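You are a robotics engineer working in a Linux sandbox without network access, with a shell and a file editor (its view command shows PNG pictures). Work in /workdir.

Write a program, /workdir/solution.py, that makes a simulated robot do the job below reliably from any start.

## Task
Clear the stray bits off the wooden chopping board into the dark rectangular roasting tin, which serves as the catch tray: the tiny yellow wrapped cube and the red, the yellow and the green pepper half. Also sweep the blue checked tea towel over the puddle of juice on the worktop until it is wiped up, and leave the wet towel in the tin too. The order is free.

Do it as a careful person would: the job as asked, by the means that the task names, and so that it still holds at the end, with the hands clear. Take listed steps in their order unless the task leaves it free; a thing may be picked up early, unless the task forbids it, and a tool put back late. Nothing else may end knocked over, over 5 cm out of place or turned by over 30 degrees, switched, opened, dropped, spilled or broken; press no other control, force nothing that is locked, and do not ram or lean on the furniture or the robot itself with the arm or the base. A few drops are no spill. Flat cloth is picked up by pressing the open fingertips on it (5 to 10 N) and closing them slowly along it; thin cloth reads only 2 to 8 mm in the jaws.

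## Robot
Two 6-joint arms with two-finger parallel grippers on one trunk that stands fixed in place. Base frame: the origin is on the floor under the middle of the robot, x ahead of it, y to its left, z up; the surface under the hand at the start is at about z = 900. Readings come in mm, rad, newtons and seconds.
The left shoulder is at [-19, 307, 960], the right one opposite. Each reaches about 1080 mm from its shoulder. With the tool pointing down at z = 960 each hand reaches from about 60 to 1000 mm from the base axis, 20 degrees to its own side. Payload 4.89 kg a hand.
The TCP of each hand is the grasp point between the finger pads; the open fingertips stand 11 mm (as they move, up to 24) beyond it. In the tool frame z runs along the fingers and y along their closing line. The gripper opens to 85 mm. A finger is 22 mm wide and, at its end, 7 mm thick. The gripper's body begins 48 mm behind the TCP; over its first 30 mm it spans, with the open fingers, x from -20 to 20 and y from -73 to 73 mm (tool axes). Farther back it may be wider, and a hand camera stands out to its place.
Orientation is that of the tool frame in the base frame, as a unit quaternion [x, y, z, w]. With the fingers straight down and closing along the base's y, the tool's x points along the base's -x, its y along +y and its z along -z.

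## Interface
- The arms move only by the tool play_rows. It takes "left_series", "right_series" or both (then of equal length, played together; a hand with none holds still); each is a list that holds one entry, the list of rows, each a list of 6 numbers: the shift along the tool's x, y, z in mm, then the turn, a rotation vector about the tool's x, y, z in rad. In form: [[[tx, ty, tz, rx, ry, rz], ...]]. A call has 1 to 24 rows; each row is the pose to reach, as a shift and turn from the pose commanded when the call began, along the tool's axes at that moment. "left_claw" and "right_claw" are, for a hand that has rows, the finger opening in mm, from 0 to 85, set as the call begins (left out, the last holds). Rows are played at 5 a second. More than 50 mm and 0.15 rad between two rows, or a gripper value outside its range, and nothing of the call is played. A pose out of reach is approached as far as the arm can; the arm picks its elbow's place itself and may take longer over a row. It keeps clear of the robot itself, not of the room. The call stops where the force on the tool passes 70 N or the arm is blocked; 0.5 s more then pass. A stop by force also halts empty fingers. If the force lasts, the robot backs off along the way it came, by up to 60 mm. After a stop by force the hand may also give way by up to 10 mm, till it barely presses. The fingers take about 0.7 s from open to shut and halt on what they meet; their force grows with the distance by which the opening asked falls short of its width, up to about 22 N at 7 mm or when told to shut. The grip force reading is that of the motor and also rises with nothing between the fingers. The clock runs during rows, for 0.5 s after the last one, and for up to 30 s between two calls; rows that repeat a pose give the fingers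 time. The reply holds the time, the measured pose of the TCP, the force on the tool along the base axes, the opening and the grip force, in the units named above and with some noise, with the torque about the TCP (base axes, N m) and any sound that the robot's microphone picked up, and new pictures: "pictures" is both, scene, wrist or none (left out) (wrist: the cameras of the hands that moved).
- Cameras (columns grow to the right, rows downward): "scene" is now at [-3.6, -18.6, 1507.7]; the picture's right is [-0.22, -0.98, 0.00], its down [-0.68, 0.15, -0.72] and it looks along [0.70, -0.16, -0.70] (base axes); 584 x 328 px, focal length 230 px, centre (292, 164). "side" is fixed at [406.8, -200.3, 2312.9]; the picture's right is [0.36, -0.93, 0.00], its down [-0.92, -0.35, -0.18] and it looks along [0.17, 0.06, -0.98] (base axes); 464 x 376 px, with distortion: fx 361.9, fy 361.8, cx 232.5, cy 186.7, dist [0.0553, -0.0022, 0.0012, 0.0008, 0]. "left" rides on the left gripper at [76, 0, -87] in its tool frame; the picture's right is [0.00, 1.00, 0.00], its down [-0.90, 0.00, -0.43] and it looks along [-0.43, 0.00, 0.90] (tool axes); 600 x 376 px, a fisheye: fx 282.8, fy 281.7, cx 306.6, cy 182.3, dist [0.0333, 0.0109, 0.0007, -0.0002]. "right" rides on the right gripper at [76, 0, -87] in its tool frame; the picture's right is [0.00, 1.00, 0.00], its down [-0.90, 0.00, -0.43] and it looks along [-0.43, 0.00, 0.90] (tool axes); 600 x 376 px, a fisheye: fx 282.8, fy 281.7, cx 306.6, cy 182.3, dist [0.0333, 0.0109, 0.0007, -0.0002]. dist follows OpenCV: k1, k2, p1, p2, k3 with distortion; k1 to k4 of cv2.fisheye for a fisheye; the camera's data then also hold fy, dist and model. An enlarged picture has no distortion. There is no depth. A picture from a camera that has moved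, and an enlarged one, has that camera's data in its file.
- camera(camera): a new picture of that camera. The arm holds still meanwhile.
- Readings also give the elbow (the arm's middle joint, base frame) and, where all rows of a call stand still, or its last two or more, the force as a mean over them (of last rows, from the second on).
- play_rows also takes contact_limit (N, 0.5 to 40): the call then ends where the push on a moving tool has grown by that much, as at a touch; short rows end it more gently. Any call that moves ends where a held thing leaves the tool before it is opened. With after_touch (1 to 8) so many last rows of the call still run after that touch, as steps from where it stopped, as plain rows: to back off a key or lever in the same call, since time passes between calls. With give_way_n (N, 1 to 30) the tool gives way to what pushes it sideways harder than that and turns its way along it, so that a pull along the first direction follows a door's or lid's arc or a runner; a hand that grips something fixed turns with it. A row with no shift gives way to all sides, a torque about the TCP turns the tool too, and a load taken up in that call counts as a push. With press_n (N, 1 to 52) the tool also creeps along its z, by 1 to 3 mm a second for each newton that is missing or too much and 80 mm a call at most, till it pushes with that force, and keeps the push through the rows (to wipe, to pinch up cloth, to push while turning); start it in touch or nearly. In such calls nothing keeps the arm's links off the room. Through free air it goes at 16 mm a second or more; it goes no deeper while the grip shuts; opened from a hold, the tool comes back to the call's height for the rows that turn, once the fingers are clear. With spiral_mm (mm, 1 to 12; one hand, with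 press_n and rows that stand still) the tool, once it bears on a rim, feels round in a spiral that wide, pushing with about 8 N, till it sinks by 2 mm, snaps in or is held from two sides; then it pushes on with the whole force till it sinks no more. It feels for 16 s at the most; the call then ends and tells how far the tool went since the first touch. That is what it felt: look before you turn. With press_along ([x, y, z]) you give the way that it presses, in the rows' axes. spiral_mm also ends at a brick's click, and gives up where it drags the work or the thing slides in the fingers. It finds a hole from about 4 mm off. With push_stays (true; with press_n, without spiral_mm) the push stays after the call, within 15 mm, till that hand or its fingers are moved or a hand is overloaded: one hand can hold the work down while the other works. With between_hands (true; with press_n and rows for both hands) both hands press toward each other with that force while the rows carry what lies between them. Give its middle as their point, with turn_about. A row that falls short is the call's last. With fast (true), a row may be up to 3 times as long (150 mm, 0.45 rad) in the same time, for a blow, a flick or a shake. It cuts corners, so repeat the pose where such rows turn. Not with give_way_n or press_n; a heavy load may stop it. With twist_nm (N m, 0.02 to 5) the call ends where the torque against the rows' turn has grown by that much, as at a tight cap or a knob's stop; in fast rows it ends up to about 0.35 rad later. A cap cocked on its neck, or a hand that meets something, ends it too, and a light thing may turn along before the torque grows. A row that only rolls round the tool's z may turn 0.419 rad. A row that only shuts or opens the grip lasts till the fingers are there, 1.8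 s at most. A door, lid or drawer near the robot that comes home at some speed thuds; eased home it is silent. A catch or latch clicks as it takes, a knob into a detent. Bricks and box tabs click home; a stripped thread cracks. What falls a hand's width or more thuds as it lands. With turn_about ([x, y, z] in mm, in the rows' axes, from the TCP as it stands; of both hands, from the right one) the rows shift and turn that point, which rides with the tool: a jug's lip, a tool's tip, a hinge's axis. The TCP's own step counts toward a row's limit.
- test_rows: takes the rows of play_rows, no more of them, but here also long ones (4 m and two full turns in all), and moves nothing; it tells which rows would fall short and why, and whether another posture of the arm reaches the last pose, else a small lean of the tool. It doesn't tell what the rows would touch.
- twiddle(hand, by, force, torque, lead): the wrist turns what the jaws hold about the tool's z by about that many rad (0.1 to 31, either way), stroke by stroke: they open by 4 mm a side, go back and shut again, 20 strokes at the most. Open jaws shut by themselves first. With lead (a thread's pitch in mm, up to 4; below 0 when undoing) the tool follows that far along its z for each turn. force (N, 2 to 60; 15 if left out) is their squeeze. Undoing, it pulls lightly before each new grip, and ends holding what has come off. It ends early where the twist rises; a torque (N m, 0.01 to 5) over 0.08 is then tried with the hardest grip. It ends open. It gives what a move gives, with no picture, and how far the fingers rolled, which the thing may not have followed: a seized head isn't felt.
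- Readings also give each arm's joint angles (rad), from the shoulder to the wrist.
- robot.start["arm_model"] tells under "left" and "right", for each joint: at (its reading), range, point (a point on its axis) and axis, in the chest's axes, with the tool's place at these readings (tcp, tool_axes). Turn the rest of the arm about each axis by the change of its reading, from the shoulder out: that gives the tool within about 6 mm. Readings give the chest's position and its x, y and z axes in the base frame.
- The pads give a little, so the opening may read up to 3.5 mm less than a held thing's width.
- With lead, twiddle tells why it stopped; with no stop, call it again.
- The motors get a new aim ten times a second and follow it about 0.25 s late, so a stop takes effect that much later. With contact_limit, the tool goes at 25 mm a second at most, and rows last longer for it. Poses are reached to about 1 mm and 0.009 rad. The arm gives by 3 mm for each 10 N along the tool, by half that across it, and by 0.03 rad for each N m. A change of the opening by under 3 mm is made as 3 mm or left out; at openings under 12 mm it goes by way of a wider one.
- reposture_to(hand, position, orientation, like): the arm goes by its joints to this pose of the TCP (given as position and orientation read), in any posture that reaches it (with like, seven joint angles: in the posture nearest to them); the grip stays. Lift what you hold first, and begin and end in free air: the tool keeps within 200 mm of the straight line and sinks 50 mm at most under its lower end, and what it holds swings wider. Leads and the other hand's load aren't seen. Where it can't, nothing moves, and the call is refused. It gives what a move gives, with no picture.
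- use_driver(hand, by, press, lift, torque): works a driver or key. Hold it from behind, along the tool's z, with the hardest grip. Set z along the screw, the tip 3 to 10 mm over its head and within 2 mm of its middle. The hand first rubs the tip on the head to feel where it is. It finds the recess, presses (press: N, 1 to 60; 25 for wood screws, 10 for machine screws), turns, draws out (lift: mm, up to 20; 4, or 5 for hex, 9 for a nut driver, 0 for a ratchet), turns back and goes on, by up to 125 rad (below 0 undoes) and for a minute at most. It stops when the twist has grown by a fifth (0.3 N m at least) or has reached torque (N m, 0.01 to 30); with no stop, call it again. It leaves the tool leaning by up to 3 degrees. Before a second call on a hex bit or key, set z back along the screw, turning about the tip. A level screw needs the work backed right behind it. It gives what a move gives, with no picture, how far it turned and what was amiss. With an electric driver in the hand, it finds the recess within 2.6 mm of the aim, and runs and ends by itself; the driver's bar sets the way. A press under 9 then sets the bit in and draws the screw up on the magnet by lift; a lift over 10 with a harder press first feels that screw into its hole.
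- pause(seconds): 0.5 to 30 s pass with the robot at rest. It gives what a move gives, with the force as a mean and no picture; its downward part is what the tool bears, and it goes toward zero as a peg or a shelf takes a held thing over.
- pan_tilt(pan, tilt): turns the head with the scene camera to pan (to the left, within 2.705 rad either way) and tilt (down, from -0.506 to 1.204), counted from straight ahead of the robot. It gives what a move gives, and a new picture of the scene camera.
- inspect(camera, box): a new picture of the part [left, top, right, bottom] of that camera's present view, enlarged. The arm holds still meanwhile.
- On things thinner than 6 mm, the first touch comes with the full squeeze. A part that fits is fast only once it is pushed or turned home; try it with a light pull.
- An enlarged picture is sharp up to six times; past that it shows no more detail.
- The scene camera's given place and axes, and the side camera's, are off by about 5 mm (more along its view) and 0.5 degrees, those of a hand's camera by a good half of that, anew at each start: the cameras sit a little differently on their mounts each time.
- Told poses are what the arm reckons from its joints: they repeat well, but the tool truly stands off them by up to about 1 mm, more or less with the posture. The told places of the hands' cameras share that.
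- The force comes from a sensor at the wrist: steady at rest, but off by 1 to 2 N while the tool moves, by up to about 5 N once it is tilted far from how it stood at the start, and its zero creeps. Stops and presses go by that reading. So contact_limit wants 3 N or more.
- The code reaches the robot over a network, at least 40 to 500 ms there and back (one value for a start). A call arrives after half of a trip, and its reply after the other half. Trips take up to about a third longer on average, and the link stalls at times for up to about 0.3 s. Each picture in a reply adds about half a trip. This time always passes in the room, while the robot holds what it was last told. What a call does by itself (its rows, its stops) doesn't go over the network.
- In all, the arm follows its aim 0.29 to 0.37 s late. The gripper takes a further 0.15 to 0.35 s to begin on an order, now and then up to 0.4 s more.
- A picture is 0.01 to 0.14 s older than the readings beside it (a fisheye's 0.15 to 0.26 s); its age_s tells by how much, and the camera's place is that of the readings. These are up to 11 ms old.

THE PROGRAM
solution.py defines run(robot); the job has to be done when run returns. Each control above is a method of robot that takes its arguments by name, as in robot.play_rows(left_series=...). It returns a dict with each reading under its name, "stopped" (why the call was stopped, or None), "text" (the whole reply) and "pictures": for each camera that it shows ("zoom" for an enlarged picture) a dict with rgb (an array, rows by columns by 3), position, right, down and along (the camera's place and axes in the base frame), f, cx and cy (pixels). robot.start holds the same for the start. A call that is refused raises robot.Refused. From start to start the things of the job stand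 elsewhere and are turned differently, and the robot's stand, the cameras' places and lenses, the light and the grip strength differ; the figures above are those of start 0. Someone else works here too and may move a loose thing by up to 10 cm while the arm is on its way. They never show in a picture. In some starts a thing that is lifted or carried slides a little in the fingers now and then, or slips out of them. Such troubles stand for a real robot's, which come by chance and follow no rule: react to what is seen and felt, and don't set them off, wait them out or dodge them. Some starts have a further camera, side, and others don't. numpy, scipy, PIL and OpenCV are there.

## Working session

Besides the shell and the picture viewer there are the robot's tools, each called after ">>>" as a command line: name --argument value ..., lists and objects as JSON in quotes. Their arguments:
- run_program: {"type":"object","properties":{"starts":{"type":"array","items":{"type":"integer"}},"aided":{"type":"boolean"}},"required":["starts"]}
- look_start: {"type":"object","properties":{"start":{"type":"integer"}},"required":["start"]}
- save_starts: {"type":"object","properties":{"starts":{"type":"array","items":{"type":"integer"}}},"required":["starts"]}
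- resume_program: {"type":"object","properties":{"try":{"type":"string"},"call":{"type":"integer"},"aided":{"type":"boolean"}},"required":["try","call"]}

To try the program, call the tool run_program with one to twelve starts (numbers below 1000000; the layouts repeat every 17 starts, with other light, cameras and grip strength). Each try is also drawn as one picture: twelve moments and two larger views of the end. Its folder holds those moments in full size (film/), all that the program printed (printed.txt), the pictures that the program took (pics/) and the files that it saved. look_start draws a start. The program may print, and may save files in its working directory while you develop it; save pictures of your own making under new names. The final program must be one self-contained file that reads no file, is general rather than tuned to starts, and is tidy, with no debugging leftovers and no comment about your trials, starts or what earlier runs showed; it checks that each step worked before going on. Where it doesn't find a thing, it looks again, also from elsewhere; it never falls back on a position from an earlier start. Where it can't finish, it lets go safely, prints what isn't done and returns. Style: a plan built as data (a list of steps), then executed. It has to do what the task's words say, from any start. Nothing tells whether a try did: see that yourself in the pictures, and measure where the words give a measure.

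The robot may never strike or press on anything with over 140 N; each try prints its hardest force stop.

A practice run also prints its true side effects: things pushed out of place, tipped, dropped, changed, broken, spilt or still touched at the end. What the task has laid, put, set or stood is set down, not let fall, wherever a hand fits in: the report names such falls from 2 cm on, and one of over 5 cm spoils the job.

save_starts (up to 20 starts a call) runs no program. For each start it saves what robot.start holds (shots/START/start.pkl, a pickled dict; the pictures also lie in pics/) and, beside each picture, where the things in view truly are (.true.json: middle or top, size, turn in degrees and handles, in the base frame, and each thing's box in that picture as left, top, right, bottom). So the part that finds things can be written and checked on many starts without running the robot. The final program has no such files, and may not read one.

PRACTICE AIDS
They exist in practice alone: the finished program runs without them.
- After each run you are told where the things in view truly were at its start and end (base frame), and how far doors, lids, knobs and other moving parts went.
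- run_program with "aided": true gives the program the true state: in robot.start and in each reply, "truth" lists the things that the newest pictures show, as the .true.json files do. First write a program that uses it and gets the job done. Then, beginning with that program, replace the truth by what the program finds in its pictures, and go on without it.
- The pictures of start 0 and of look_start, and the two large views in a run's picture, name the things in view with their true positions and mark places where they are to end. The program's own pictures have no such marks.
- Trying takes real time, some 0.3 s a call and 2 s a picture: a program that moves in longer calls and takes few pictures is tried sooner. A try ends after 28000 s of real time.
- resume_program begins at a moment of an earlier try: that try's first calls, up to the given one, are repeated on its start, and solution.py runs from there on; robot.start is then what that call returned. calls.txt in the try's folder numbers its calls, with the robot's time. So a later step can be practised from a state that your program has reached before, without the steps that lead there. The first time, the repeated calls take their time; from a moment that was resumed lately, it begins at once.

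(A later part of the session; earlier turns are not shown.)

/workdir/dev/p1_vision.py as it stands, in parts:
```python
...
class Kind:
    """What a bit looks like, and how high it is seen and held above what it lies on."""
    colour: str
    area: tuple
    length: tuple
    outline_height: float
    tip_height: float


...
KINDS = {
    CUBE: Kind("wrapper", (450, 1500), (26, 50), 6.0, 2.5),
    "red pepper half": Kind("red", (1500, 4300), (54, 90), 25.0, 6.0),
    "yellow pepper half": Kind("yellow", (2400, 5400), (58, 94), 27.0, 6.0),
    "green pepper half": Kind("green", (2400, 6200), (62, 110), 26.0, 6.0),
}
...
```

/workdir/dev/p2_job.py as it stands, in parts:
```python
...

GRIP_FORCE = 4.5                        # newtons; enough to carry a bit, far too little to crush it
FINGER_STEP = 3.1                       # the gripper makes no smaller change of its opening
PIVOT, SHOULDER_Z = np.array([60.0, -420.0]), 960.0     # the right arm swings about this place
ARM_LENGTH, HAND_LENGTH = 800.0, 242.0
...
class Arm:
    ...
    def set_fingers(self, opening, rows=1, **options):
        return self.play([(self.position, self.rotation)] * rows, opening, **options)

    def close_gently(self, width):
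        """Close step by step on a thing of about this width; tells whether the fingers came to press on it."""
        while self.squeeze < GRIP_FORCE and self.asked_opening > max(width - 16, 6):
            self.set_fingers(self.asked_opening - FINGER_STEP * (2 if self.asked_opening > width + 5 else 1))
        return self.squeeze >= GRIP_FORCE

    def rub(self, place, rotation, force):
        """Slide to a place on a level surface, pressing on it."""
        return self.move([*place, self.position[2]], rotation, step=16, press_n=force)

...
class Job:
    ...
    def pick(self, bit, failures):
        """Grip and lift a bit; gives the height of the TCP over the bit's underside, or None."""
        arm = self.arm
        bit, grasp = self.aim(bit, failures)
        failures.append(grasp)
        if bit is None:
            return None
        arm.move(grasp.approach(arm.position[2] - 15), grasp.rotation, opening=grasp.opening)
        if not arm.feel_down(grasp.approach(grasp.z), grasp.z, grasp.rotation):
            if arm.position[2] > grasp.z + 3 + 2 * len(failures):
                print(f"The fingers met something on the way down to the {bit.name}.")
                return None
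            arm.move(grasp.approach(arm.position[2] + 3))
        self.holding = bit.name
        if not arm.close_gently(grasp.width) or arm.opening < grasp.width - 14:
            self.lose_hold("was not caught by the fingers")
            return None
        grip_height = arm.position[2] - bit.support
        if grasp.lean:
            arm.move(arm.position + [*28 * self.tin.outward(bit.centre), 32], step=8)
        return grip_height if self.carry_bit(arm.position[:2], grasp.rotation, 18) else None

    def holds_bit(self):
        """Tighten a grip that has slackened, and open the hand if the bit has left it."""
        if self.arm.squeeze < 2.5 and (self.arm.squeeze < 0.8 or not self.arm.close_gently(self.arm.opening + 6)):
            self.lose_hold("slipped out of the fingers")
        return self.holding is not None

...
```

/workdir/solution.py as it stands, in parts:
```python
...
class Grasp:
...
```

```bash
cd /workdir
cat > dev/touch.py <<'E'
import glob,re
import numpy as np
rows={}
for f in sorted(glob.glob('runs/*/trace.txt')):
    name=None;w=None;seq=[];mode=0
    for l in open(f):
        m=re.match(r'== put the (.*) in the tin',l)
        if m: name=m[1]
        elif l.startswith('=='): name=None
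        m=re.search(r'plan_grasp -> Grasp.*w ([\d.]+),',l)
        if m: w=float(m[1]); mode=0
        if name and w and "'contact'" in l and mode==0: mode=1; seq=[]; continue
        if mode==1:
            m=re.search(r"op ([\d.]+) g ([\d.]+) \{'claw': ([\d.]+)\}(.*)",l)
            if m: seq.append((float(m[3]),float(m[1]),float(m[2]),m[4].strip()[:30]))
            else:
                mode=2
                t=[s for s in seq if s[2]>0.8 or s[3]]
                if t: rows.setdefault(name,[]).append((f[5:-10],w,t))
for n,r in rows.items():
    print('==',n)
    for f,w,t in r:
        print(f"{f:14s} w {w:5.1f} ", ' | '.join(f"ask {a-w:+.1f} op {o-w:+.1f} g {g:.1f} {x}" for a,o,g,x in t))
E
python dev/touch.py | cut -c1-170
```

```text
== yellow cube
010_start40    w  24.1  ask -2.8 op -1.3 g 8.7 
010_start41    w  24.8  ask -2.8 op -1.3 g 2.9  | ask -5.9 op -2.0 g 11.9 
010_start42    w  25.0  ask -2.8 op -1.7 g 4.3  | ask -5.9 op -2.4 g 12.0 
010_start43    w  33.1  ask -2.8 op -1.2 g 5.1 
012_start13    w  24.8  ask -2.8 op -1.8 g 3.2  | ask -5.9 op -2.6 g 16.8 
012_start14    w  25.6  ask -2.8 op -2.0 g 2.0  | ask -5.9 op -3.2 g 13.8 
013_start18    w  34.5  ask -2.8 op -3.0 g 5.8 
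013_start2     w  34.2  ask -2.8 op +5.4 g 1.7 stopped in row 1 (right hand): | ask -5.9 op -2.8 g 10.4 
013_start2     w  37.4  ask +0.3 op +2.2 g 4.9 
013_start3     w  35.0  ask -2.8 op -2.2 g 1.8  | ask -5.9 op -3.3 g 6.5 
013_start3     w  35.9  ask -5.9 op -3.9 g 4.2  | ask -9.0 op -4.7 g 10.2 
013_start35    w  34.5  ask -2.8 op +1.0 g 0.1 stopped in row 1 (right hand): | ask -5.9 op -4.4 g 6.0 
013_start4     w  24.7  ask -2.8 op -1.5 g 2.4  | ask -5.9 op -2.7 g 10.4 
014_start3     w  34.8  ask -2.8 op -2.0 g 1.0  | ask -5.9 op -3.1 g 6.4 
014_start3     w  35.3  ask -2.8 op -2.0 g 1.9  | ask -5.9 op -3.3 g 6.0 
014_start4     w  25.2  ask -2.8 op -1.6 g 2.5  | ask -5.9 op -2.8 g 13.0 
014_start7     w  24.9  ask -2.8 op -4.1 g 27.4 
014_start7     w  37.9  ask +0.3 op +1.3 g 1.5  | ask -2.8 op -0.3 g 9.5 
014_start7     w  24.1  ask -2.8 op -2.1 g 1.4  | ask -5.9 op -2.9 g 11.6 
014_start9     w  34.0  ask -2.8 op -1.6 g 2.5  | ask -5.9 op -2.9 g 8.9 
014_start9     w  26.9  ask -5.9 op -3.7 g 5.8 
014_start9     w  25.9  ask -2.8 op -2.3 g 1.1  | ask -5.9 op -3.0 g 7.0 
015_start44    w  25.0  ask -2.8 op -1.5 g 2.4  | ask -5.9 op -2.2 g 9.8 
015_start45    w  35.0  ask -2.8 op -2.2 g 1.2  | ask -5.9 op -3.4 g 9.5 
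015_start46    w  24.9  ask -2.8 op -1.8 g 2.9  | ask -5.9 op -2.5 g 12.8 
015_start47    w  25.1  ask -2.8 op -2.0 g 3.4  | ask -5.9 op -2.7 g 15.5 
015_start48    w  25.3  ask -2.8 op -2.3 g 3.3  | ask -5.9 op -3.0 g 13.1 
015_start49    w  24.6  ask -2.8 op -1.4 g 3.4  | ask -5.9 op -2.6 g 10.9 
015_start50    w  25.2  ask -2.8 op -2.1 g 4.1  | ask -5.9 op -2.3 g 11.4 
015_start51    w  35.1  ask -2.8 op -2.3 g 1.4  | ask -5.9 op -4.0 g 10.4 
015_start52    w  34.2  ask -2.8 op -1.9 g 2.1  | ask -5.9 op -2.9 g 7.7 
015_start53    w  25.1  ask -2.8 op -1.6 g 3.6  | ask -5.9 op -2.6 g 17.6 
015_start54    w  35.2  ask -2.8 op -2.4 g 1.0  | ask -5.9 op -3.6 g 5.9 
015_start55    w  25.7  ask -2.8 op -2.1 g 1.8  | ask -5.9 op -3.3 g 13.6 
019_start60    w  34.0  ask -2.8 op -2.1 g 2.6  | ask -5.9 op -2.8 g 9.4 
019_start61    w  24.6  ask -2.8 op -1.4 g 3.9  | ask -5.9 op -1.8 g 12.7 
019_start62    w  24.3  ask -2.8 op -1.2 g 6.6 
019_start63    w  24.5  ask -2.8 op -1.3 g 5.1 
023_start10    w  24.9  ask -2.8 op -1.7 g 3.8  | ask -5.9 op -2.5 g 19.8 
023_start13    w  24.7  ask -2.8 op -1.7 g 4.8 
023_start13    w  34.3  ask -2.8 op -1.9 g 3.4  | ask -5.9 op -3.1 g 12.2 
023_start14    w  25.2  ask -2.8 op -2.1 g 3.5  | ask -5.9 op -2.8 g 14.9 
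023_start16    w  24.4  ask -2.8 op -1.2 g 6.9 
023_start2     w  25.1  ask -2.8 op -1.3 g 2.7  | ask -5.9 op -2.3 g 12.3 
023_start8     w  25.3  ask -2.8 op -1.6 g 3.2  | ask -5.9 op -2.9 g 16.3 
027_start80    w  24.4  ask -2.8 op -1.2 g 4.4  | ask -5.9 op -1.6 g 11.2 
== red pepper half
010_start40    w  63.9  ask -3.7 op -2.7 g 3.9  | ask -6.8 op -3.9 g 11.4 
010_start41    w  63.3  ask -3.1 op -2.4 g 1.1  | ask -6.2 op -3.8 g 5.3 
010_start42    w  64.2  ask -4.0 op -3.5 g 1.5  | ask -7.1 op -5.0 g 7.3 
010_start43    w  61.9  ask -2.8 op -1.1 g 5.7 
012_start10    w  61.7  ask -2.8 op -3.3 g 9.9 
012_start11    w  62.6  ask -2.8 op -1.8 g 5.6 
012_start12    w  62.6  ask -2.8 op -3.1 g 4.2  | ask -5.9 op -4.2 g 8.6 
012_start13    w  63.9  ask -3.7 op -3.1 g 1.8  | ask -6.8 op -5.0 g 5.2 stopped in row 1 (right hand):
012_start14    w  62.7  ask -2.8 op -0.3 g 0.1 stopped in row 1 (right hand): | ask -5.9 op -4.7 g 5.3 
012_start5     w  62.2  ask -2.8 op -1.5 g 3.8  | ask -5.9 op -3.0 g 9.5 
013_start10    w  64.8  ask -4.6 op -4.0 g 1.0  | ask -7.7 op -6.0 g 7.3 
013_start18    w  63.2  ask -3.0 op -2.7 g 1.2  | ask -6.1 op -4.3 g 6.6 
013_start2     w  61.8  ask -2.8 op -1.7 g 4.6 
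013_start2     w  64.8  ask -1.5 op -0.8 g 1.5  | ask -4.6 op -2.1 g 6.4 
013_start3     w  63.2  ask -3.0 op -1.1 g 2.1  | ask -6.1 op -3.2 g 7.8 
013_start35    w  63.6  ask -6.5 op -4.4 g 6.4 
013_start4     w  63.7  ask -3.5 op -2.9 g 1.0  | ask -6.6 op -4.0 g 5.5 
013_start4     w  45.2  ask -9.0 op -9.7 g 1.4  | ask -15.2 op -14.8 g 4.4  | ask -18.3 op -15.2 g 10.7 
013_start4     w  55.2  ask -2.8 op -1.2 g 5.7 
013_start4     w  63.5  ask -3.3 op -2.7 g 1.0  | ask -6.4 op -3.8 g 6.2 
013_start5     w  61.7  ask -2.8 op -1.2 g 4.1  | ask -5.9 op -2.5 g 10.9 
014_start3     w  63.2  ask -3.0 op -1.6 g 2.5  | ask -6.1 op -2.7 g 6.7 
014_start3     w  68.9  ask -2.5 op -1.7 g 1.8  | ask -5.6 op -3.3 g 4.1  | ask -8.7 op -4.6 g 9.3 
014_start4     w  63.7  ask -3.5 op -2.9 g 1.7  | ask -6.6 op -4.4 g 6.8 
014_start4     w  64.2  ask -0.9 op -0.6 g 0.9  | ask -4.0 op -2.3 g 5.1 
014_start7     w  63.6  ask -3.4 op -2.8 g 1.5  | ask -6.5 op -4.4 g 4.7 
014_start7     w  63.3  ask -3.1 op -2.5 g 1.0  | ask -6.2 op -3.7 g 6.3 
014_start9     w  63.3  ask -3.1 op -1.4 g 3.1  | ask -6.2 op -2.5 g 7.8 
014_start9     w  65.5  ask -5.3 op -4.3 g 1.3  | ask -8.4 op -5.9 g 5.3 
015_start44    w  63.2  ask -3.0 op -2.0 g 3.7  | ask -6.1 op -2.7 g 7.8 
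015_start45    w  64.1  ask -3.9 op -2.5 g 3.2  | ask -7.0 op -3.6 g 8.9 
015_start46    w  64.3  ask -4.1 op -3.4 g 1.4  | ask -7.2 op -4.5 g 6.0 
015_start47    w  62.8  ask -2.8 op -1.9 g 1.6  | ask -5.9 op -3.6 g 6.6 
015_start48    w  63.0  ask -2.8 op -1.4 g 3.0  | ask -5.9 op -3.2 g 9.6 
015_start49    w  62.2  ask -2.8 op -1.4 g 3.3  | ask -5.9 op -3.0 g 9.2 
015_start50    w  63.4  ask -3.2 op -2.9 g 1.4  | ask -6.3 op -4.2 g 4.8 
015_start51    w  64.7  ask -7.6 op -5.6 g 5.6 
015_start52    w  63.3  ask -3.1 op -2.4 g 1.6  | ask -6.2 op -3.7 g 4.9 
015_start53    w  62.9  ask -2.8 op -2.0 g 1.2  | ask -5.9 op -3.7 g 6.5 
015_start54    w  63.8  ask -3.6 op -2.3 g 2.3  | ask -6.7 op -4.1 g 6.0 
015_start55    w  66.1  ask -5.9 op -4.9 g 2.0  | ask -9.0 op -6.4 g 0.1 stopped in row 1 (right hand): | ask -12.1 op -9.3 g 15.6 
019_start60    w  62.7  ask -2.8 op -1.1 g 2.9  | ask -5.9 op -2.7 g 10.6 
019_start61    w  62.4  ask -2.8 op -1.6 g 1.2  | ask -5.9 op -3.2 g 7.5 
019_start62    w  63.0  ask -2.8 op -2.1 g 1.4  | ask -5.9 op -3.4 g 6.4 
019_start63    w  62.7  ask -2.8 op -2.3 g 1.4  | ask -5.9 op -3.4 g 8.4 
023_start10    w  62.9  ask -2.8 op -1.7 g 5.5 
023_start13    w  63.9  ask -3.7 op -2.3 g 2.8  | ask -6.8 op -4.2 g 9.6 
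023_start14    w  62.5  ask -2.8 op -6.6 g 19.8 
023_start14    w  62.3  ask -2.8 op -1.9 g 3.5  | ask -5.9 op -3.1 g 9.1 
023_start16    w  61.6  ask -2.8 op -1.6 g 2.4  | ask -5.9 op -3.2 g 8.5 
023_start2     w  62.3  ask -5.9 op -3.6 g 8.4 
023_start8     w  63.4  ask -6.3 op -4.1 g 6.5 stopped in row 1 (right hand):
023_start8     w  63.0  ask -2.8 op -1.4 g 3.4  | ask -5.9 op -3.5 g 10.9 
027_start80    w  62.3  ask -5.9 op -3.0 g 5.6 
== yellow pepper half
010_start40    w  68.9  ask -5.6 op -5.3 g 8.9 stopped in row 1 (right hand):
010_start41    w  69.7  ask -0.2 op +0.7 g 0.9  | ask -3.3 op -1.0 g 6.4 
010_start42    w  68.2  ask -4.9 op -3.8 g 3.8  | ask -8.0 op -4.9 g 9.4 
010_start43    w  67.3  ask -4.0 op -2.9 g 5.5 
010_start43    w  66.3  ask -3.0 op -1.6 g 5.1 
013_start2     w  71.7  ask -2.2 op -0.7 g 3.8  | ask -5.3 op -2.4 g 9.9 
013_start2     w  71.7  ask -5.3 op -2.4 g 8.0 
013_start3     w  68.2  ask -4.9 op -3.4 g 3.1  | ask -8.0 op -4.5 g 6.6 
013_start3     w  73.0  ask -3.5 op -2.3 g 0.9  | ask -6.6 op -3.9 g 5.5 
013_start4     w  67.4  ask -4.1 op -2.6 g 4.4  | ask -7.2 op -3.8 g 9.1 
014_start3     w  67.4  ask -4.1 op -2.1 g 1.7  | ask -7.2 op -3.7 g 7.9 
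014_start3     w  68.3  ask -5.0 op -3.5 g 3.2  | ask -8.1 op -4.6 g 6.4 
014_start4     w  67.6  ask -4.3 op -2.8 g 4.7 
014_start4     w  73.1  ask -9.8 op -8.7 g 4.5 
014_start7     w  68.2  ask -4.9 op -3.4 g 3.7  | ask -8.0 op -5.0 g 11.1 
014_start7     w  69.1  ask -5.8 op -4.8 g 3.4  | ask -8.9 op -6.3 g 9.9 
014_start9     w  68.4  ask -5.1 op -5.6 g 20.5 
014_start9     w  69.4  ask -6.1 op -4.2 g 2.3  | ask -9.2 op -5.9 g 8.2 
015_start44    w  67.6  ask -4.3 op -2.8 g 3.3  | ask -7.4 op -4.4 g 8.1 
015_start45    w  68.8  ask -5.5 op -3.3 g 4.9 stopped in row 1 (right hand):
015_start45    w  69.7  ask -3.3 op -3.0 g 0.9  | ask -6.4 op -4.6 g 6.6 
015_start46    w  67.3  ask -4.0 op -2.2 g 4.2  | ask -7.1 op -3.6 g 10.8 
015_start47    w  67.2  ask -3.9 op -3.3 g 4.9 
015_start48    w  74.1  ask -4.6 op -3.5 g 2.9  | ask -7.7 op -5.3 g 5.9 
015_start49    w  67.2  ask -0.8 op -0.8 g 0.9  | ask -3.9 op -2.4 g 5.2 
015_start50    w  69.2  ask -5.9 op -4.3 g 4.0  | ask -9.0 op -6.0 g 11.2 
015_start51    w  68.2  ask -4.9 op -3.8 g 4.6 
015_start52    w  68.1  ask -4.8 op -3.0 g 3.2  | ask -7.9 op -4.9 g 7.6 
015_start53    w  72.6  ask -3.1 op +0.3 g 1.9 stopped in row 1 (right hand): | ask -6.2 op -3.3 g 9.9 
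015_start54    w  68.5  ask -5.2 op -3.3 g 3.7  | ask -8.3 op -4.4 g 8.5 
015_start55    w  69.3  ask -6.0 op -3.4 g 0.1 stopped in row 1 (right hand): | ask -9.1 op -6.0 g 12.2 
019_start60    w  67.5  ask -4.2 op -2.3 g 3.4  | ask -7.3 op -3.9 g 11.1 
019_start61    w  66.0  ask -2.7 op -0.8 g 3.7  | ask -5.8 op -2.0 g 8.5 
019_start62    w  67.2  ask -3.9 op -2.1 g 3.6  | ask -7.0 op -4.0 g 11.2 
019_start63    w  66.5  ask -3.2 op -1.5 g 5.3 
023_start10    w  67.3  ask -4.0 op -2.9 g 5.3 
023_start13    w  67.9  ask -4.6 op -3.5 g 3.4  | ask -7.7 op -5.1 g 10.3 
023_start14    w  73.5  ask -7.1 op -5.2 g 6.6 
023_start16    w  66.7  ask -3.4 op -1.9 g 4.1  | ask -6.5 op -3.5 g 9.4 
023_start2     w  73.6  ask -7.2 op -3.6 g 8.9 
023_start8     w  69.0  ask -2.6 op -1.9 g 1.1  | ask -5.7 op -5.3 g 7.4 
027_start80    w  65.6  ask -2.3 op -1.6 g 0.3 stopped in row 1 (right hand): | ask -5.4 op -2.0 g 8.7 
== green pepper half
010_start40    w  72.1  ask -5.7 op -5.3 g 2.2  | ask -8.8 op -6.5 g 6.3 
010_start41    w  70.3  ask -3.9 op -3.0 g 0.9  | ask -7.0 op -4.7 g 5.6 
010_start42    w  71.4  ask -5.0 op -4.1 g 2.0  | ask -8.1 op -5.5 g 5.8 
010_start43    w  69.1  ask +0.4 op +2.0 g 5.2 
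013_start2     w  71.7  ask -8.4 op -5.7 g 8.0 
013_start3     w  72.2  ask -5.8 op -1.8 g 0.1 stopped in row 1 (right hand): | ask -8.9 op -6.3 g 5.5 
013_start3     w  70.9  ask -7.6 op -5.6 g 3.4  | ask -10.7 op -7.2 g 8.0 
013_start4     w  72.3  ask -5.9 op -1.4 g 0.1 stopped in row 1 (right hand): | ask -9.0 op -6.4 g 7.0 
014_start3     w  71.8  ask -5.4 op -4.6 g 1.8  | ask -8.5 op -6.2 g 5.4 
014_start3     w  72.0  ask -2.5 op -1.3 g 2.5  | ask -5.6 op -2.4 g 5.7 
014_start4     w  71.6  ask -5.2 op -4.3 g 2.3  | ask -8.3 op -5.7 g 6.4 
014_start4     w  74.8  ask -14.6 op -11.9 g 6.1 
014_start7     w  72.5  ask -6.1 op -5.3 g 2.1 stopped in row 1 (right hand): | ask -9.2 op -6.9 g 6.6 
014_start7     w  71.0  ask -7.7 op -5.4 g 5.9 
014_start9     w  73.0  ask -6.6 op -0.3 g 2.0 stopped in row 1 (right hand): | ask -9.7 op -6.6 g 5.8 
014_start9     w  73.6  ask -7.2 op -6.5 g 2.0  | ask -10.3 op -7.5 g 5.8 
015_start44    w  72.0  ask -5.6 op -4.8 g 1.2  | ask -8.7 op -6.5 g 6.0 
015_start45    w  73.7  ask -7.3 op -6.2 g 3.0  | ask -10.4 op -7.8 g 8.4 
015_start46    w  71.4  ask -5.0 op -4.2 g 2.1  | ask -8.1 op -5.3 g 6.4 
015_start47    w  71.3  ask -4.9 op -4.1 g 2.5  | ask -8.0 op -5.7 g 7.8 
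015_start48    w  73.7  ask -4.2 op -2.8 g 3.0  | ask -7.3 op -4.9 g 9.3 
015_start49    w  70.6  ask -4.2 op -0.2 g 0.1 stopped in row 1 (right hand): | ask -7.3 op -5.0 g 6.6 
015_start50    w  73.0  ask -6.6 op -5.8 g 2.1  | ask -9.7 op -7.5 g 7.5 
015_start51    w  72.5  ask -6.1 op -5.6 g 1.0  | ask -12.3 op -9.2 g 13.4 
015_start52    w  72.8  ask -3.3 op -2.0 g 2.6  | ask -6.4 op -3.3 g 6.7 
015_start52    w  72.1  ask -2.6 op -0.9 g 3.6  | ask -5.7 op -1.8 g 8.0 
015_start53    w  72.4  ask -6.0 op -5.2 g 2.5  | ask -9.1 op -6.5 g 7.7 
015_start54    w  73.0  ask -6.6 op -5.7 g 2.6  | ask -9.7 op -6.6 g 7.6 
015_start55    w  73.5  ask -7.1 op -5.9 g 0.9  | ask -10.2 op -8.3 g 8.3 stopped in row 1 (right hand):
019_start60    w  72.5  ask -6.1 op -5.2 g 2.7  | ask -9.2 op -6.6 g 8.0 
019_start61    w  70.9  ask -7.6 op -4.5 g 6.1 
019_start62    w  71.6  ask -5.2 op -4.8 g 2.0  | ask -8.3 op -5.7 g 6.8 
019_start63    w  71.3  ask -4.9 op -4.0 g 2.9  | ask -8.0 op -5.6 g 8.2 
023_start10    w  72.2  ask -5.8 op -5.0 g 2.4  | ask -8.9 op -6.6 g 7.9 
023_start13    w  71.9  ask -5.5 op -8.3 g 19.9 
023_start14    w  73.1  ask -3.6 op -2.4 g 3.1  | ask -6.7 op -4.2 g 10.3 
023_start16    w  70.3  ask -3.9 op +0.1 g 0.9  | ask -7.0 op -5.1 g 6.5 
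023_start2     w  71.7  ask -8.4 op -5.7 g 6.6 
023_start8     w  72.5  ask -9.2 op -7.0 g 6.5 
027_start80    w  69.9  ask -3.5 op -2.6 g 2.1  | ask -6.6 op -4.0 g 7.0 
```

```bash
cd /workdir && for r in 023_start10 015_start53 015_start54; do echo $r; grep -A16 "== put the yellow cube" runs/$r/trace.txt | grep -E "contact|claw" | cut -c1-140; done; sed -n 24,34p runs/023_start10/calls.txt
cat > dev/grip3.py <<'E'
import numpy as np
FREE = 23.9
PLAN = [s for s in (4.5, 5.5, 3.7, 3.2, 2.7) for _ in range(10)]
def run(robot):
    def claw(w):
        return robot.play_rows(right_series=[[[0, 0, 0, 0, 0, 0]]], right_claw=float(w))
    rng = np.random.default_rng(0); last = None
    print("start", robot.start["right_opening"], end="")
    for k, short in enumerate(PLAN):
        if k:
            claw(FREE + rng.uniform(8, 23))
        r = claw(FREE - short + rng.uniform(-0.2, 0.2))
        if short != last:
            print(f"\n{short}:", end=""); last = short
        print(f" {r['right_opening']}/{r['right_grasp_force']}" + ("!" if r.get("stopped") else ""), end="")
        if r["right_opening"] < FREE - 3.2:
            print(" crushed"); return
E
cp dev/grip3.py solution.py
```

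```text
023_start10
18 t 36.1 [620.2, -357.6, 1251.2] yaw 0 q1 -0.129 F [0.2, 0.2, 0.0] op 85.2 g 0.1 {'claw': 85.0}  
20 t 39.2 [620.6, -358.5, 1045.3] yaw 48 q1 -0.129 F [0.0, 0.3, 0.3] op 47.2 g 0.1 {'claw': 46.6}  
22 t 40.5 [620.1, -356.7, 1031.3] yaw 48 q1 -0.127 F [0.2, 0.2, -0.2] op 47.2 g 0.1 {'claw': 46.9}  
23 t 45.4 [619.8, -357.6, 944.3] yaw 48 q1 -0.131 F [0.0, 0.0, -0.6] op 47.2 g 0.0 {'contact': 4}  
24 t 46.7 [619.8, -357.6, 944.4] yaw 48 q1 -0.131 F [-0.2, 0.2, 0.0] op 41.2 g 0.0 {'claw': 40.7}  
25 t 48.0 [619.8, -357.5, 944.4] yaw 48 q1 -0.131 F [-0.1, 0.2, -0.1] op 34.4 g 0.1 {'claw': 34.5}  
26 t 49.3 [619.8, -357.5, 944.4] yaw 48 q1 -0.131 F [-0.1, 0.2, 0.0] op 28.4 g 0.1 {'claw': 28.3}  
27 t 50.8 [619.8, -357.6, 944.4] yaw 48 q1 -0.131 F [-0.1, -0.1, 0.2] op 25.2 g 0.1 {'claw': 25.2}  
015_start53
18 t 35.0 [643.0, -342.0, 1251.1] yaw 0 F [0.5, 0.8, 0.1] op 85.3 g 0.1 {'claw': 85.0}  
20 t 39.1 [644.1, -342.5, 1044.7] yaw 72 F [0.1, -0.1, 0.1] op 47.2 g 0.1 {'claw': 46.9}  
22 t 40.7 [644.9, -341.4, 1030.1] yaw 72 F [-0.1, 0.2, 0.0] op 47.2 g 0.1 {'claw': 47.1}  
23 t 45.8 [644.4, -341.7, 944.8] yaw 72 F [0.2, -0.1, -0.2] op 47.2 g 0.1 {'contact': 4}  
24 t 47.2 [644.4, -341.8, 944.9] yaw 72 F [0.3, -0.1, -0.3] op 41.2 g 0.0 {'claw': 40.9}  
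25 t 48.7 [644.4, -341.8, 944.8] yaw 72 F [0.1, -0.1, 0.0] op 35.3 g 0.1 {'claw': 34.7}  
26 t 50.1 [644.4, -341.8, 944.8] yaw 72 F [0.1, -0.3, -0.2] op 27.9 g 0.1 {'claw': 28.5}  
27 t 51.8 [644.4, -341.8, 944.8] yaw 72 F [0.2, -0.1, -0.3] op 25.2 g 0.0 {'claw': 25.4}  
015_start54
20 t 37.7 [642.2, -440.3, 1250.3] yaw 0 F [0.3, 0.1, -0.1] op 85.3 g 0.0 {'claw': 85.0}  
22 t 40.9 [644.7, -439.1, 1045.7] yaw 12 F [0.2, -0.1, 0.3] op 57.1 g 0.0 {'claw': 57.1}  
24 t 42.3 [644.5, -439.1, 1030.7] yaw 12 F [-0.1, -0.3, 0.4] op 57.1 g 0.1 {'claw': 57.2}  
25 t 47.4 [644.3, -439.1, 944.8] yaw 12 F [0.1, -0.1, 0.4] op 57.1 g 0.0 {'contact': 4}  
26 t 48.6 [644.3, -439.1, 944.7] yaw 12 F [0.3, -0.1, 0.1] op 51.3 g 0.0 {'claw': 51.0}  
27 t 50.0 [644.3, -439.1, 944.7] yaw 12 F [0.2, -0.2, 0.1] op 45.2 g 0.0 {'claw': 44.8}  
28 t 51.2 [644.3, -439.1, 944.7] yaw 12 F [0.0, -0.1, 0.3] op 38.3 g 0.0 {'claw': 38.6}  
29 t 52.8 [644.3, -439.1, 944.7] yaw 12 F [0.1, -0.1, 0.1] op 35.1 g 0.0 {'claw': 35.5}  
24 40.5 s play_rows
25 45.4 s play_rows
26 46.7 s play_rows
27 48.0 s play_rows
28 49.3 s play_rows
29 50.8 s play_rows
30 52.3 s play_rows
31 53.6 s play_rows
32 55.8 s play_rows
33 58.7 s play_rows
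34 58.8 s camera
```

>>> resume_program --try "023_start10" --call 25

```text
start 10: the program ran to its end; ended at 190 s after 99 calls; force stops 0; side effects: stock cube is still touched; picture: runs/036_start10/film.png
truly, at the start (base frame, mm): green pepper half middle [767.0, -245.0, 936.0], turned -148.0 degrees; roasting tin middle [369.0, -293.0, 932.0], turned -89.0 degrees; red pepper half middle [626.0, -223.0, 934.0], turned -46.0 degrees; yellow pepper half middle [681.0, -129.0, 933.0], turned -90.0 degrees; stock cube middle [620.0, -358.0, 923.0], turned -131.0 degrees; tea towel middle [690.0, -632.0, 903.0], its own corners [[853.0, -752.0, 901.0], [851.0, -747.0, 903.0], [844.0, -748.0, 904.0], [839.0, -748.0, 906.0]], 26% lying open; spring onion middle [380.0, 198.0, 904.0], turned -90.0 degrees; spring onion middle [452.0, 247.0, 904.0], turned -90.0 degrees; oil bowl middle [717.0, -394.0, 937.0], turned -90.0 degrees; spring onion middle [425.0, 314.0, 905.0], turned -90.0 degrees; sea bream middle [712.0, -2.0, 920.0]; chopping board middle [698.0, -250.0, 909.0], turned -78.0 degrees; sea bream middle [725.0, 90.0, 919.0]
truly, at the end (base frame, mm): green pepper half middle [767.0, -245.0, 936.0], turned -148.0 degrees; roasting tin middle [369.0, -293.0, 932.0], turned -89.0 degrees; red pepper half middle [626.0, -223.0, 934.0], turned -46.0 degrees; yellow pepper half middle [681.0, -129.0, 933.0], turned -90.0 degrees; stock cube middle [620.0, -358.0, 923.0], turned -132.0 degrees; tea towel middle [690.0, -632.0, 903.0], its own corners [[853.0, -752.0, 901.0], [851.0, -747.0, 903.0], [844.0, -748.0, 904.0], [839.0, -748.0, 906.0]], 26% lying open; oil bowl middle [717.0, -394.0, 937.0], turned -90.0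 degrees; chopping board middle [698.0, -250.0, 909.0], turned -78.0 degrees; wrapped cucumber middle [876.0, -359.0, 937.0], turned -158.0 degrees; yam middle [896.0, -180.0, 943.0], turned -95.0 degrees; lemon juice bottle middle [841.0, -74.0, 946.0], turned -79.0 degrees; salt bowl middle [940.0, -530.0, 919.0], turned -90.0 degrees; sea bream middle [712.0, -2.0, 920.0]; serving platter middle [951.0, -196.0, 910.0], turned -85.0 degrees; plantain middle [986.0, -208.0, 937.0], turned -85.0 degrees; spring onion middle [425.0, 314.0, 905.0], turned -90.0 degrees
truly, parts that move: kitchen scale tare button slides from 0 (shut) to 2 (open) mm: -0 at the start, -0 to -0 on the way, -0 at the end
start 47.2
4.5: 22.8/16.4 22.4/16.0 22.4/15.8 22.4/14.9 22.4/14.5 22.4/15.0 22.4/15.5 22.4/15.4 22.4/15.3 22.4/15.7
5.5: 22.4/20.7 22.4/19.9 22.4/19.3 22.4/20.3 22.4/20.1 22.4/20.3 22.4/19.8 22.4/19.4 22.4/19.6 22.4/20.1
3.7: 22.8/11.1 22.8/11.8 22.8/11.9 22.8/11.9 22.8/11.6 22.8/11.9 22.8/12.2 22.8/11.9 22.8/12.2 22.8/11.8
3.2: 22.8/8.5 22.8/8.3 22.8/8.9 22.8/9.0 22.8/8.4 22.8/8.6 22.8/8.6 22.8/8.8 22.8/8.6 22.8/9.4
2.7: 23.2/5.7 22.8/10.1 23.2/6.2 22.8/8.7 22.8/8.9 23.2/5.9 22.8/7.5 23.2/5.3 22.8/7.8 22.8/7.8
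```

```bash
cd /workdir && sed -n 24,29p runs/015_start54/calls.txt; sed -i 's/^FREE = .*/FREE = 32.6/; s/for s in (4.5, 5.5, 3.7, 3.2, 2.7)/for s in (4.5, 5.5, 6.5, 3.7, 3.0, 2.3)/' solution.py && head -3 solution.py
```

```text
24 42.3 s play_rows
25 47.4 s play_rows
26 48.6 s play_rows
27 50.0 s play_rows
28 51.2 s play_rows
29 52.8 s play_rows
import numpy as np
FREE = 32.6
PLAN = [s for s in (4.5, 5.5, 6.5, 3.7, 3.0, 2.3) for _ in range(10)]
```

>>> resume_program --try "015_start54" --call 25

```text
start 54: the program ran to its end; ended at 227 s after 119 calls; force stops 0; side effects: stock cube is still touched; picture: runs/037_start54/film.png
truly, at the start (base frame, mm): green pepper half middle [767.0, -295.0, 936.0], turned -148.0 degrees; roasting tin middle [390.0, -250.0, 932.0], turned -90.0 degrees; red pepper half middle [625.0, -319.0, 934.0], turned 31.0 degrees; yellow pepper half middle [593.0, -198.0, 933.0], turned -86.0 degrees; stock cube middle [644.0, -439.0, 923.0], turned 101.0 degrees; tea towel middle [690.0, -682.0, 903.0], its own corners [[853.0, -802.0, 901.0], [851.0, -797.0, 903.0], [844.0, -798.0, 904.0], [840.0, -797.0, 906.0]], 26% lying open; spring onion middle [380.0, 148.0, 904.0], turned -90.0 degrees; spring onion middle [452.0, 197.0, 904.0], turned -90.0 degrees; spring onion middle [425.0, 264.0, 905.0], turned -90.0 degrees
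truly, at the end (base frame, mm): green pepper half middle [767.0, -295.0, 936.0], turned -148.0 degrees; roasting tin middle [395.0, -252.0, 932.0], turned -88.0 degrees; red pepper half middle [625.0, -319.0, 934.0], turned 31.0 degrees; yellow pepper half middle [593.0, -198.0, 933.0], turned -86.0 degrees; stock cube middle [643.0, -439.0, 924.0], turned 102.0 degrees; tea towel middle [690.0, -682.0, 903.0], its own corners [[853.0, -802.0, 901.0], [851.0, -797.0, 903.0], [844.0, -798.0, 904.0], [840.0, -797.0, 906.0]], 26% lying open; oil bowl middle [717.0, -444.0, 937.0], turned -90.0 degrees; chopping board middle [698.0, -300.0, 909.0], turned -78.0 degrees; wrapped cucumber middle [876.0, -409.0, 937.0], turned -157.0 degrees; yam middle [896.0, -230.0, 943.0], turned -95.0 degrees; salt bowl middle [940.0, -580.0, 919.0], turned -90.0 degrees; serving platter middle [951.0, -246.0, 910.0], turned -85.0 degrees; lemon juice bottle middle [841.0, -124.0, 946.0], turned -79.0 degrees; plantain middle [986.0, -258.0, 937.0], turned -85.0 degrees; spring onion middle [425.0, 264.0, 905.0], turned -90.0 degrees; sea bream middle [712.0, -52.0, 920.0]
truly, parts that move: kitchen scale tare button slides from 0 (shut) to 2 (open) mm: -0 at the start, -0 to -0 on the way, -0 at the end
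start 57.1
4.5: 31.6/8.7 31.6/9.2 31.6/9.1 31.6/9.4 31.6/8.9 31.6/9.2 31.6/9.3 31.6/8.8 31.6/9.3 31.3/9.7
5.5: 31.3/11.0 31.3/11.3 31.3/11.9 31.3/9.9 31.3/11.7 31.3/11.8 31.3/11.8 31.3/11.9 31.3/11.5 31.3/9.5
6.5: 31.3/14.1 31.3/12.6 31.3/14.6 31.3/14.6 31.3/14.5 31.3/13.0 31.3/12.1 31.3/14.4 31.3/13.0 31.3/14.3
3.7: 31.6/6.4 31.6/8.0 31.6/6.7 31.6/6.0 31.6/6.3 31.6/5.7 31.6/6.5 31.6/5.7 31.6/6.4 31.6/6.3
3.0: 31.6/6.0 31.9/6.3 31.6/6.3 31.6/5.8 31.6/6.0 31.6/6.3 31.6/5.9 31.6/6.7 31.6/5.6 31.6/5.5
2.3: 31.9/4.5 31.9/3.5 31.9/5.5 31.9/3.9 31.9/5.5 31.9/3.9 31.9/3.5 32.5/3.0 32.5/3.0 32.5/2.9
```

```bash
cd /workdir && ls runs/028_start98 runs/00[6-9]* | head -60; grep -rl "broken" runs --include=*.txt --include=*.json | head; for r in 023_start13 023_start14 014_start9 015_start55; do echo == $r; grep -E "g (1[5-9]|2[0-9])\.[0-9] \{'claw': [3-7]" -B2 -A2 runs/$r/trace.txt | cut -c1-170 | head -8; done
```

```text
runs/007_start1:
calls.txt
film
film.png
pics
printed.txt
solution.py

runs/007_start8:
calls.txt
film
film.png
pics
printed.txt
solution.py

runs/008_start8:
calls.txt
film
film.png
printed.txt
solution.py

runs/009_start8:
calls.txt
film
film.png
printed.txt
solution.py

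runs/028_start98:
calls.txt
film
film.png
pics
printed.txt
solution.py
== 023_start13
118 t 235.9 [815.8, -393.9, 940.8] yaw 24 q1 -0.145 F [0.3, -0.2, 0.7] op 73.3 g 0.1 {'claw': 72.6}  
119 t 237.5 [815.8, -393.9, 940.8] yaw 24 q1 -0.145 F [0.5, -0.2, 0.7] op 69.8 g 0.1 {'claw': 69.5}  
120 t 239.0 [815.8, -394.3, 942.0] yaw 24 q1 -0.145 F [0.2, -0.5, 3.7] op 63.6 g 19.9 {'claw': 66.4}  
121 t 239.8 [815.6, -394.1, 943.6] yaw 24 q1 -0.145 F [-0.1, -0.1, 0.5] op 67.5 g 4.1  stopped in row 1 (right hand): the held thing left the tool 
122 t 242.2 [815.7, -394.2, 1020.2] yaw 24 q1 -0.143 F [0.1, -0.2, -0.8] op 67.1 g 2.3   
== 023_start14
50 t 96.8 [594.2, -209.9, 946.1] yaw 21 q1 0.14 F [-0.3, -0.2, 0.3] op 66.5 g 0.0 {'claw': 65.9}  
51 t 98.4 [594.4, -209.7, 945.1] yaw 21 q1 0.14 F [-0.3, 0.0, 0.1] op 63.2 g 0.0 {'claw': 62.8}  
52 t 100.0 [594.2, -210.0, 946.3] yaw 21 q1 0.14 F [-0.4, -0.4, 2.9] op 55.9 g 19.8 {'claw': 59.7}  
53 t 100.6 [593.8, -209.8, 947.9] yaw 21 q1 0.14 F [-0.4, -0.2, 0.1] op 60.4 g 0.1  stopped in row 1 (right hand): the held thing left the tool 
54 t 102.3 [593.8, -209.8, 948.4] yaw 21 q1 0.14 F [0.0, 0.0, 0.0] op 76.3 g 0.1 {'claw': 76.4}  
== 014_start9
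119 t 276.6 [689.5, -178.1, 942.1] yaw 3 F [0.2, 0.1, 0.2] op 70.0 g 0.1 {'claw': 69.5}  
120 t 278.5 [689.4, -178.1, 942.1] yaw 3 F [0.2, 0.1, 0.1] op 66.8 g 0.1 {'claw': 66.4}  
121 t 280.5 [689.5, -178.0, 942.8] yaw 3 F [0.4, 0.1, 0.3] op 62.8 g 20.5 {'claw': 63.3}  
122 t 281.5 [689.2, -178.1, 945.3] yaw 3 F [0.0, 0.3, -0.7] op 64.8 g 2.3  stopped in row 1 (right hand): the held thing left the tool 
123 t 283.2 [689.2, -178.1, 945.0] yaw 3 F [0.0, 0.4, -0.2] op 63.5 g 8.1 {'claw': 60.2}  
== 015_start55
50 t 94.9 [621.6, -338.6, 941.8] yaw 18 F [-0.5, 0.2, 0.3] op 61.2 g 2.0 {'claw': 60.2}  
51 t 96.8 [622.3, -338.8, 942.0] yaw 18 F [-0.1, 0.4, -0.5] op 59.7 g 0.1 {'claw': 57.1} stopped in row 1 (right hand): the held thing left the tool 
52 t 98.7 [622.5, -339.1, 942.9] yaw 18 F [0.2, -0.2, 3.2] op 56.8 g 15.6 {'claw': 54.0}  
53 t 101.1 [622.1, -339.0, 1019.9] yaw 18 F [-0.3, 0.6, -1.2] op 56.8 g 15.1   
   # pick -> 24.51 
```

```bash
cd /workdir && cp dev/p1_vision.py dev/p1_v028.py && cp dev/p2_job.py dev/p2_v028.py && python - <<'E'
p='dev/p1_vision.py'; s=open(p).read()
s=s.replace('''    """What a bit looks like, and how high it is seen and held above what it lies on."""
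    colour: str
    area: tuple
    length: tuple
    outline_height: float
    tip_height: float
''','''    """What a bit looks like and how it is held; heights count from what it lies on."""
    colour: str
    area: tuple
    length: tuple
    outline_height: float
    tip_height: float
    overlap: float                      # how far under its seen width the fingers are asked to close
''')
s=s.replace('(26, 50), 6.0, 2.5)','(26, 50), 6.0, 2.5, 5.5)').replace('(54, 90), 25.0, 6.0)','(54, 90), 25.0, 6.0, 7.0)').replace('(58, 94), 27.0, 6.0)','(58, 94), 27.0, 6.0, 7.5)').replace('(62, 110), 26.0, 6.0)','(62, 110), 26.0, 6.0, 8.5)')
open(p,'w').write(s)
p='dev/p2_job.py'; s=open(p).read()
old=s[s.index('    def close_gently(self, width):'):s.index('    def rub(self')]
new='''    def close_on(self, width, overlap):
        """Close on a thing of about this width; tells whether the fingers came to press on it.

        They draw near in steps and cross the last gap in one stroke, as they rebound from a timid touch.
        """
        near = min(width + 2, self.asked_opening)
        steps = np.linspace(self.asked_opening, near, math.ceil((self.asked_opening - near) / 7) + 1)[1:]
        for opening in [*steps, width - overlap]:
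            if self.squeeze < TOUCH_FORCE:
                self.set_fingers(opening)
        return self.tighten(width - 16)

    def tighten(self, least_opening):
        """Close step by step until the fingers press steadily; tells whether they do."""
        while self.squeeze < GRIP_FORCE or self.opening < self.asked_opening:
            if self.asked_opening <= max(least_opening, 6):
                return False
            self.set_fingers(self.asked_opening - FINGER_STEP)
        return True

'''
s=s.replace(old,new)
s=s.replace('''GRIP_FORCE = 4.5                        # newtons; enough to carry a bit, far too little to crush it
''','''GRIP_FORCE = 4.5                        # newtons; enough to carry a bit, far too little to crush it
TOUCH_FORCE = 0.8                       # below this the fingers are empty
''')
s=s.replace("if not arm.close_gently(grasp.width) or","if not arm.close_on(grasp.width, KINDS[bit.name].overlap) or")
s=s.replace('''        if self.arm.squeeze < 2.5 and (self.arm.squeeze < 0.8 or not self.arm.close_gently(self.arm.opening + 6)):
''','''        arm = self.arm
        if arm.squeeze < 2.5 and (arm.squeeze < TOUCH_FORCE or not arm.tighten(arm.opening - 10)):
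''')
open(p,'w').write(s)
E
diff dev/p2_v028.py dev/p2_job.py; diff dev/p1_v028.py dev/p1_vision.py; grep -n close_gently dev/p2_job.py
python - <<'E'
import glob,re,numpy as np
free=[]
for f in glob.glob('/workdir/runs/*/trace.txt'):
    prev=None
    for l in open(f):
        m=re.search(r"op ([\d.]+) g ([\d.]+) \{'contact': 4\}",l)
        if m and float(m[1])>40: free.append(float(m[2]))
print(len(free), np.percentile(free,[50,90,99,100]), sorted(free)[-12:])
E
cat dev/p1_vision.py dev/p2_job.py dev/trace.py > solution.py; python -m py_compile solution.py
```

```text
5a6
> TOUCH_FORCE = 0.8                       # below this the fingers are empty
121,125c122,140
<     def close_gently(self, width):
<         """Close step by step on a thing of about this width; tells whether the fingers came to press on it."""
<         while self.squeeze < GRIP_FORCE and self.asked_opening > max(width - 16, 6):
<             self.set_fingers(self.asked_opening - FINGER_STEP * (2 if self.asked_opening > width + 5 else 1))
<         return self.squeeze >= GRIP_FORCE
---
>     def close_on(self, width, overlap):
>         """Close on a thing of about this width; tells whether the fingers came to press on it.
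> 
>         They draw near in steps and cross the last gap in one stroke, as they rebound from a timid touch.
>         """
>         near = min(width + 2, self.asked_opening)
>         steps = np.linspace(self.asked_opening, near, math.ceil((self.asked_opening - near) / 7) + 1)[1:]
>         for opening in [*steps, width - overlap]:
>             if self.squeeze < TOUCH_FORCE:
>                 self.set_fingers(opening)
>         return self.tighten(width - 16)
> 
>     def tighten(self, least_opening):
>         """Close step by step until the fingers press steadily; tells whether they do."""
>         while self.squeeze < GRIP_FORCE or self.opening < self.asked_opening:
>             if self.asked_opening <= max(least_opening, 6):
>                 return False
>             self.set_fingers(self.asked_opening - FINGER_STEP)
>         return True
408c423
<         if not arm.close_gently(grasp.width) or arm.opening < grasp.width - 14:
---
>         if not arm.close_on(grasp.width, KINDS[bit.name].overlap) or arm.opening < grasp.width - 14:
418c433,434
<         if self.arm.squeeze < 2.5 and (self.arm.squeeze < 0.8 or not self.arm.close_gently(self.arm.opening + 6)):
---
>         arm = self.arm
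>         if arm.squeeze < 2.5 and (arm.squeeze < TOUCH_FORCE or not arm.tighten(arm.opening - 10)):
30c30
<     """What a bit looks like, and how high it is seen and held above what it lies on."""
---
>     """What a bit looks like and how it is held; heights count from what it lies on."""
35a36
>     overlap: float                      # how far under its seen width the fingers are asked to close
40,43c41,44
<     CUBE: Kind("wrapper", (450, 1500), (26, 50), 6.0, 2.5),
<     "red pepper half": Kind("red", (1500, 4300), (54, 90), 25.0, 6.0),
<     "yellow pepper half": Kind("yellow", (2400, 5400), (58, 94), 27.0, 6.0),
<     "green pepper half": Kind("green", (2400, 6200), (62, 110), 26.0, 6.0),
---
>     CUBE: Kind("wrapper", (450, 1500), (26, 50), 6.0, 2.5, 5.5),
>     "red pepper half": Kind("red", (1500, 4300), (54, 90), 25.0, 6.0, 7.0),
>     "yellow pepper half": Kind("yellow", (2400, 5400), (58, 94), 27.0, 6.0, 7.5),
>     "green pepper half": Kind("green", (2400, 6200), (62, 110), 26.0, 6.0, 8.5),
357 [ 0.1    8.    11.388 15.4  ] [10.1, 10.2, 10.2, 10.4, 10.6, 10.8, 10.9, 11.3, 11.5, 11.7, 11.8, 15.4]
```

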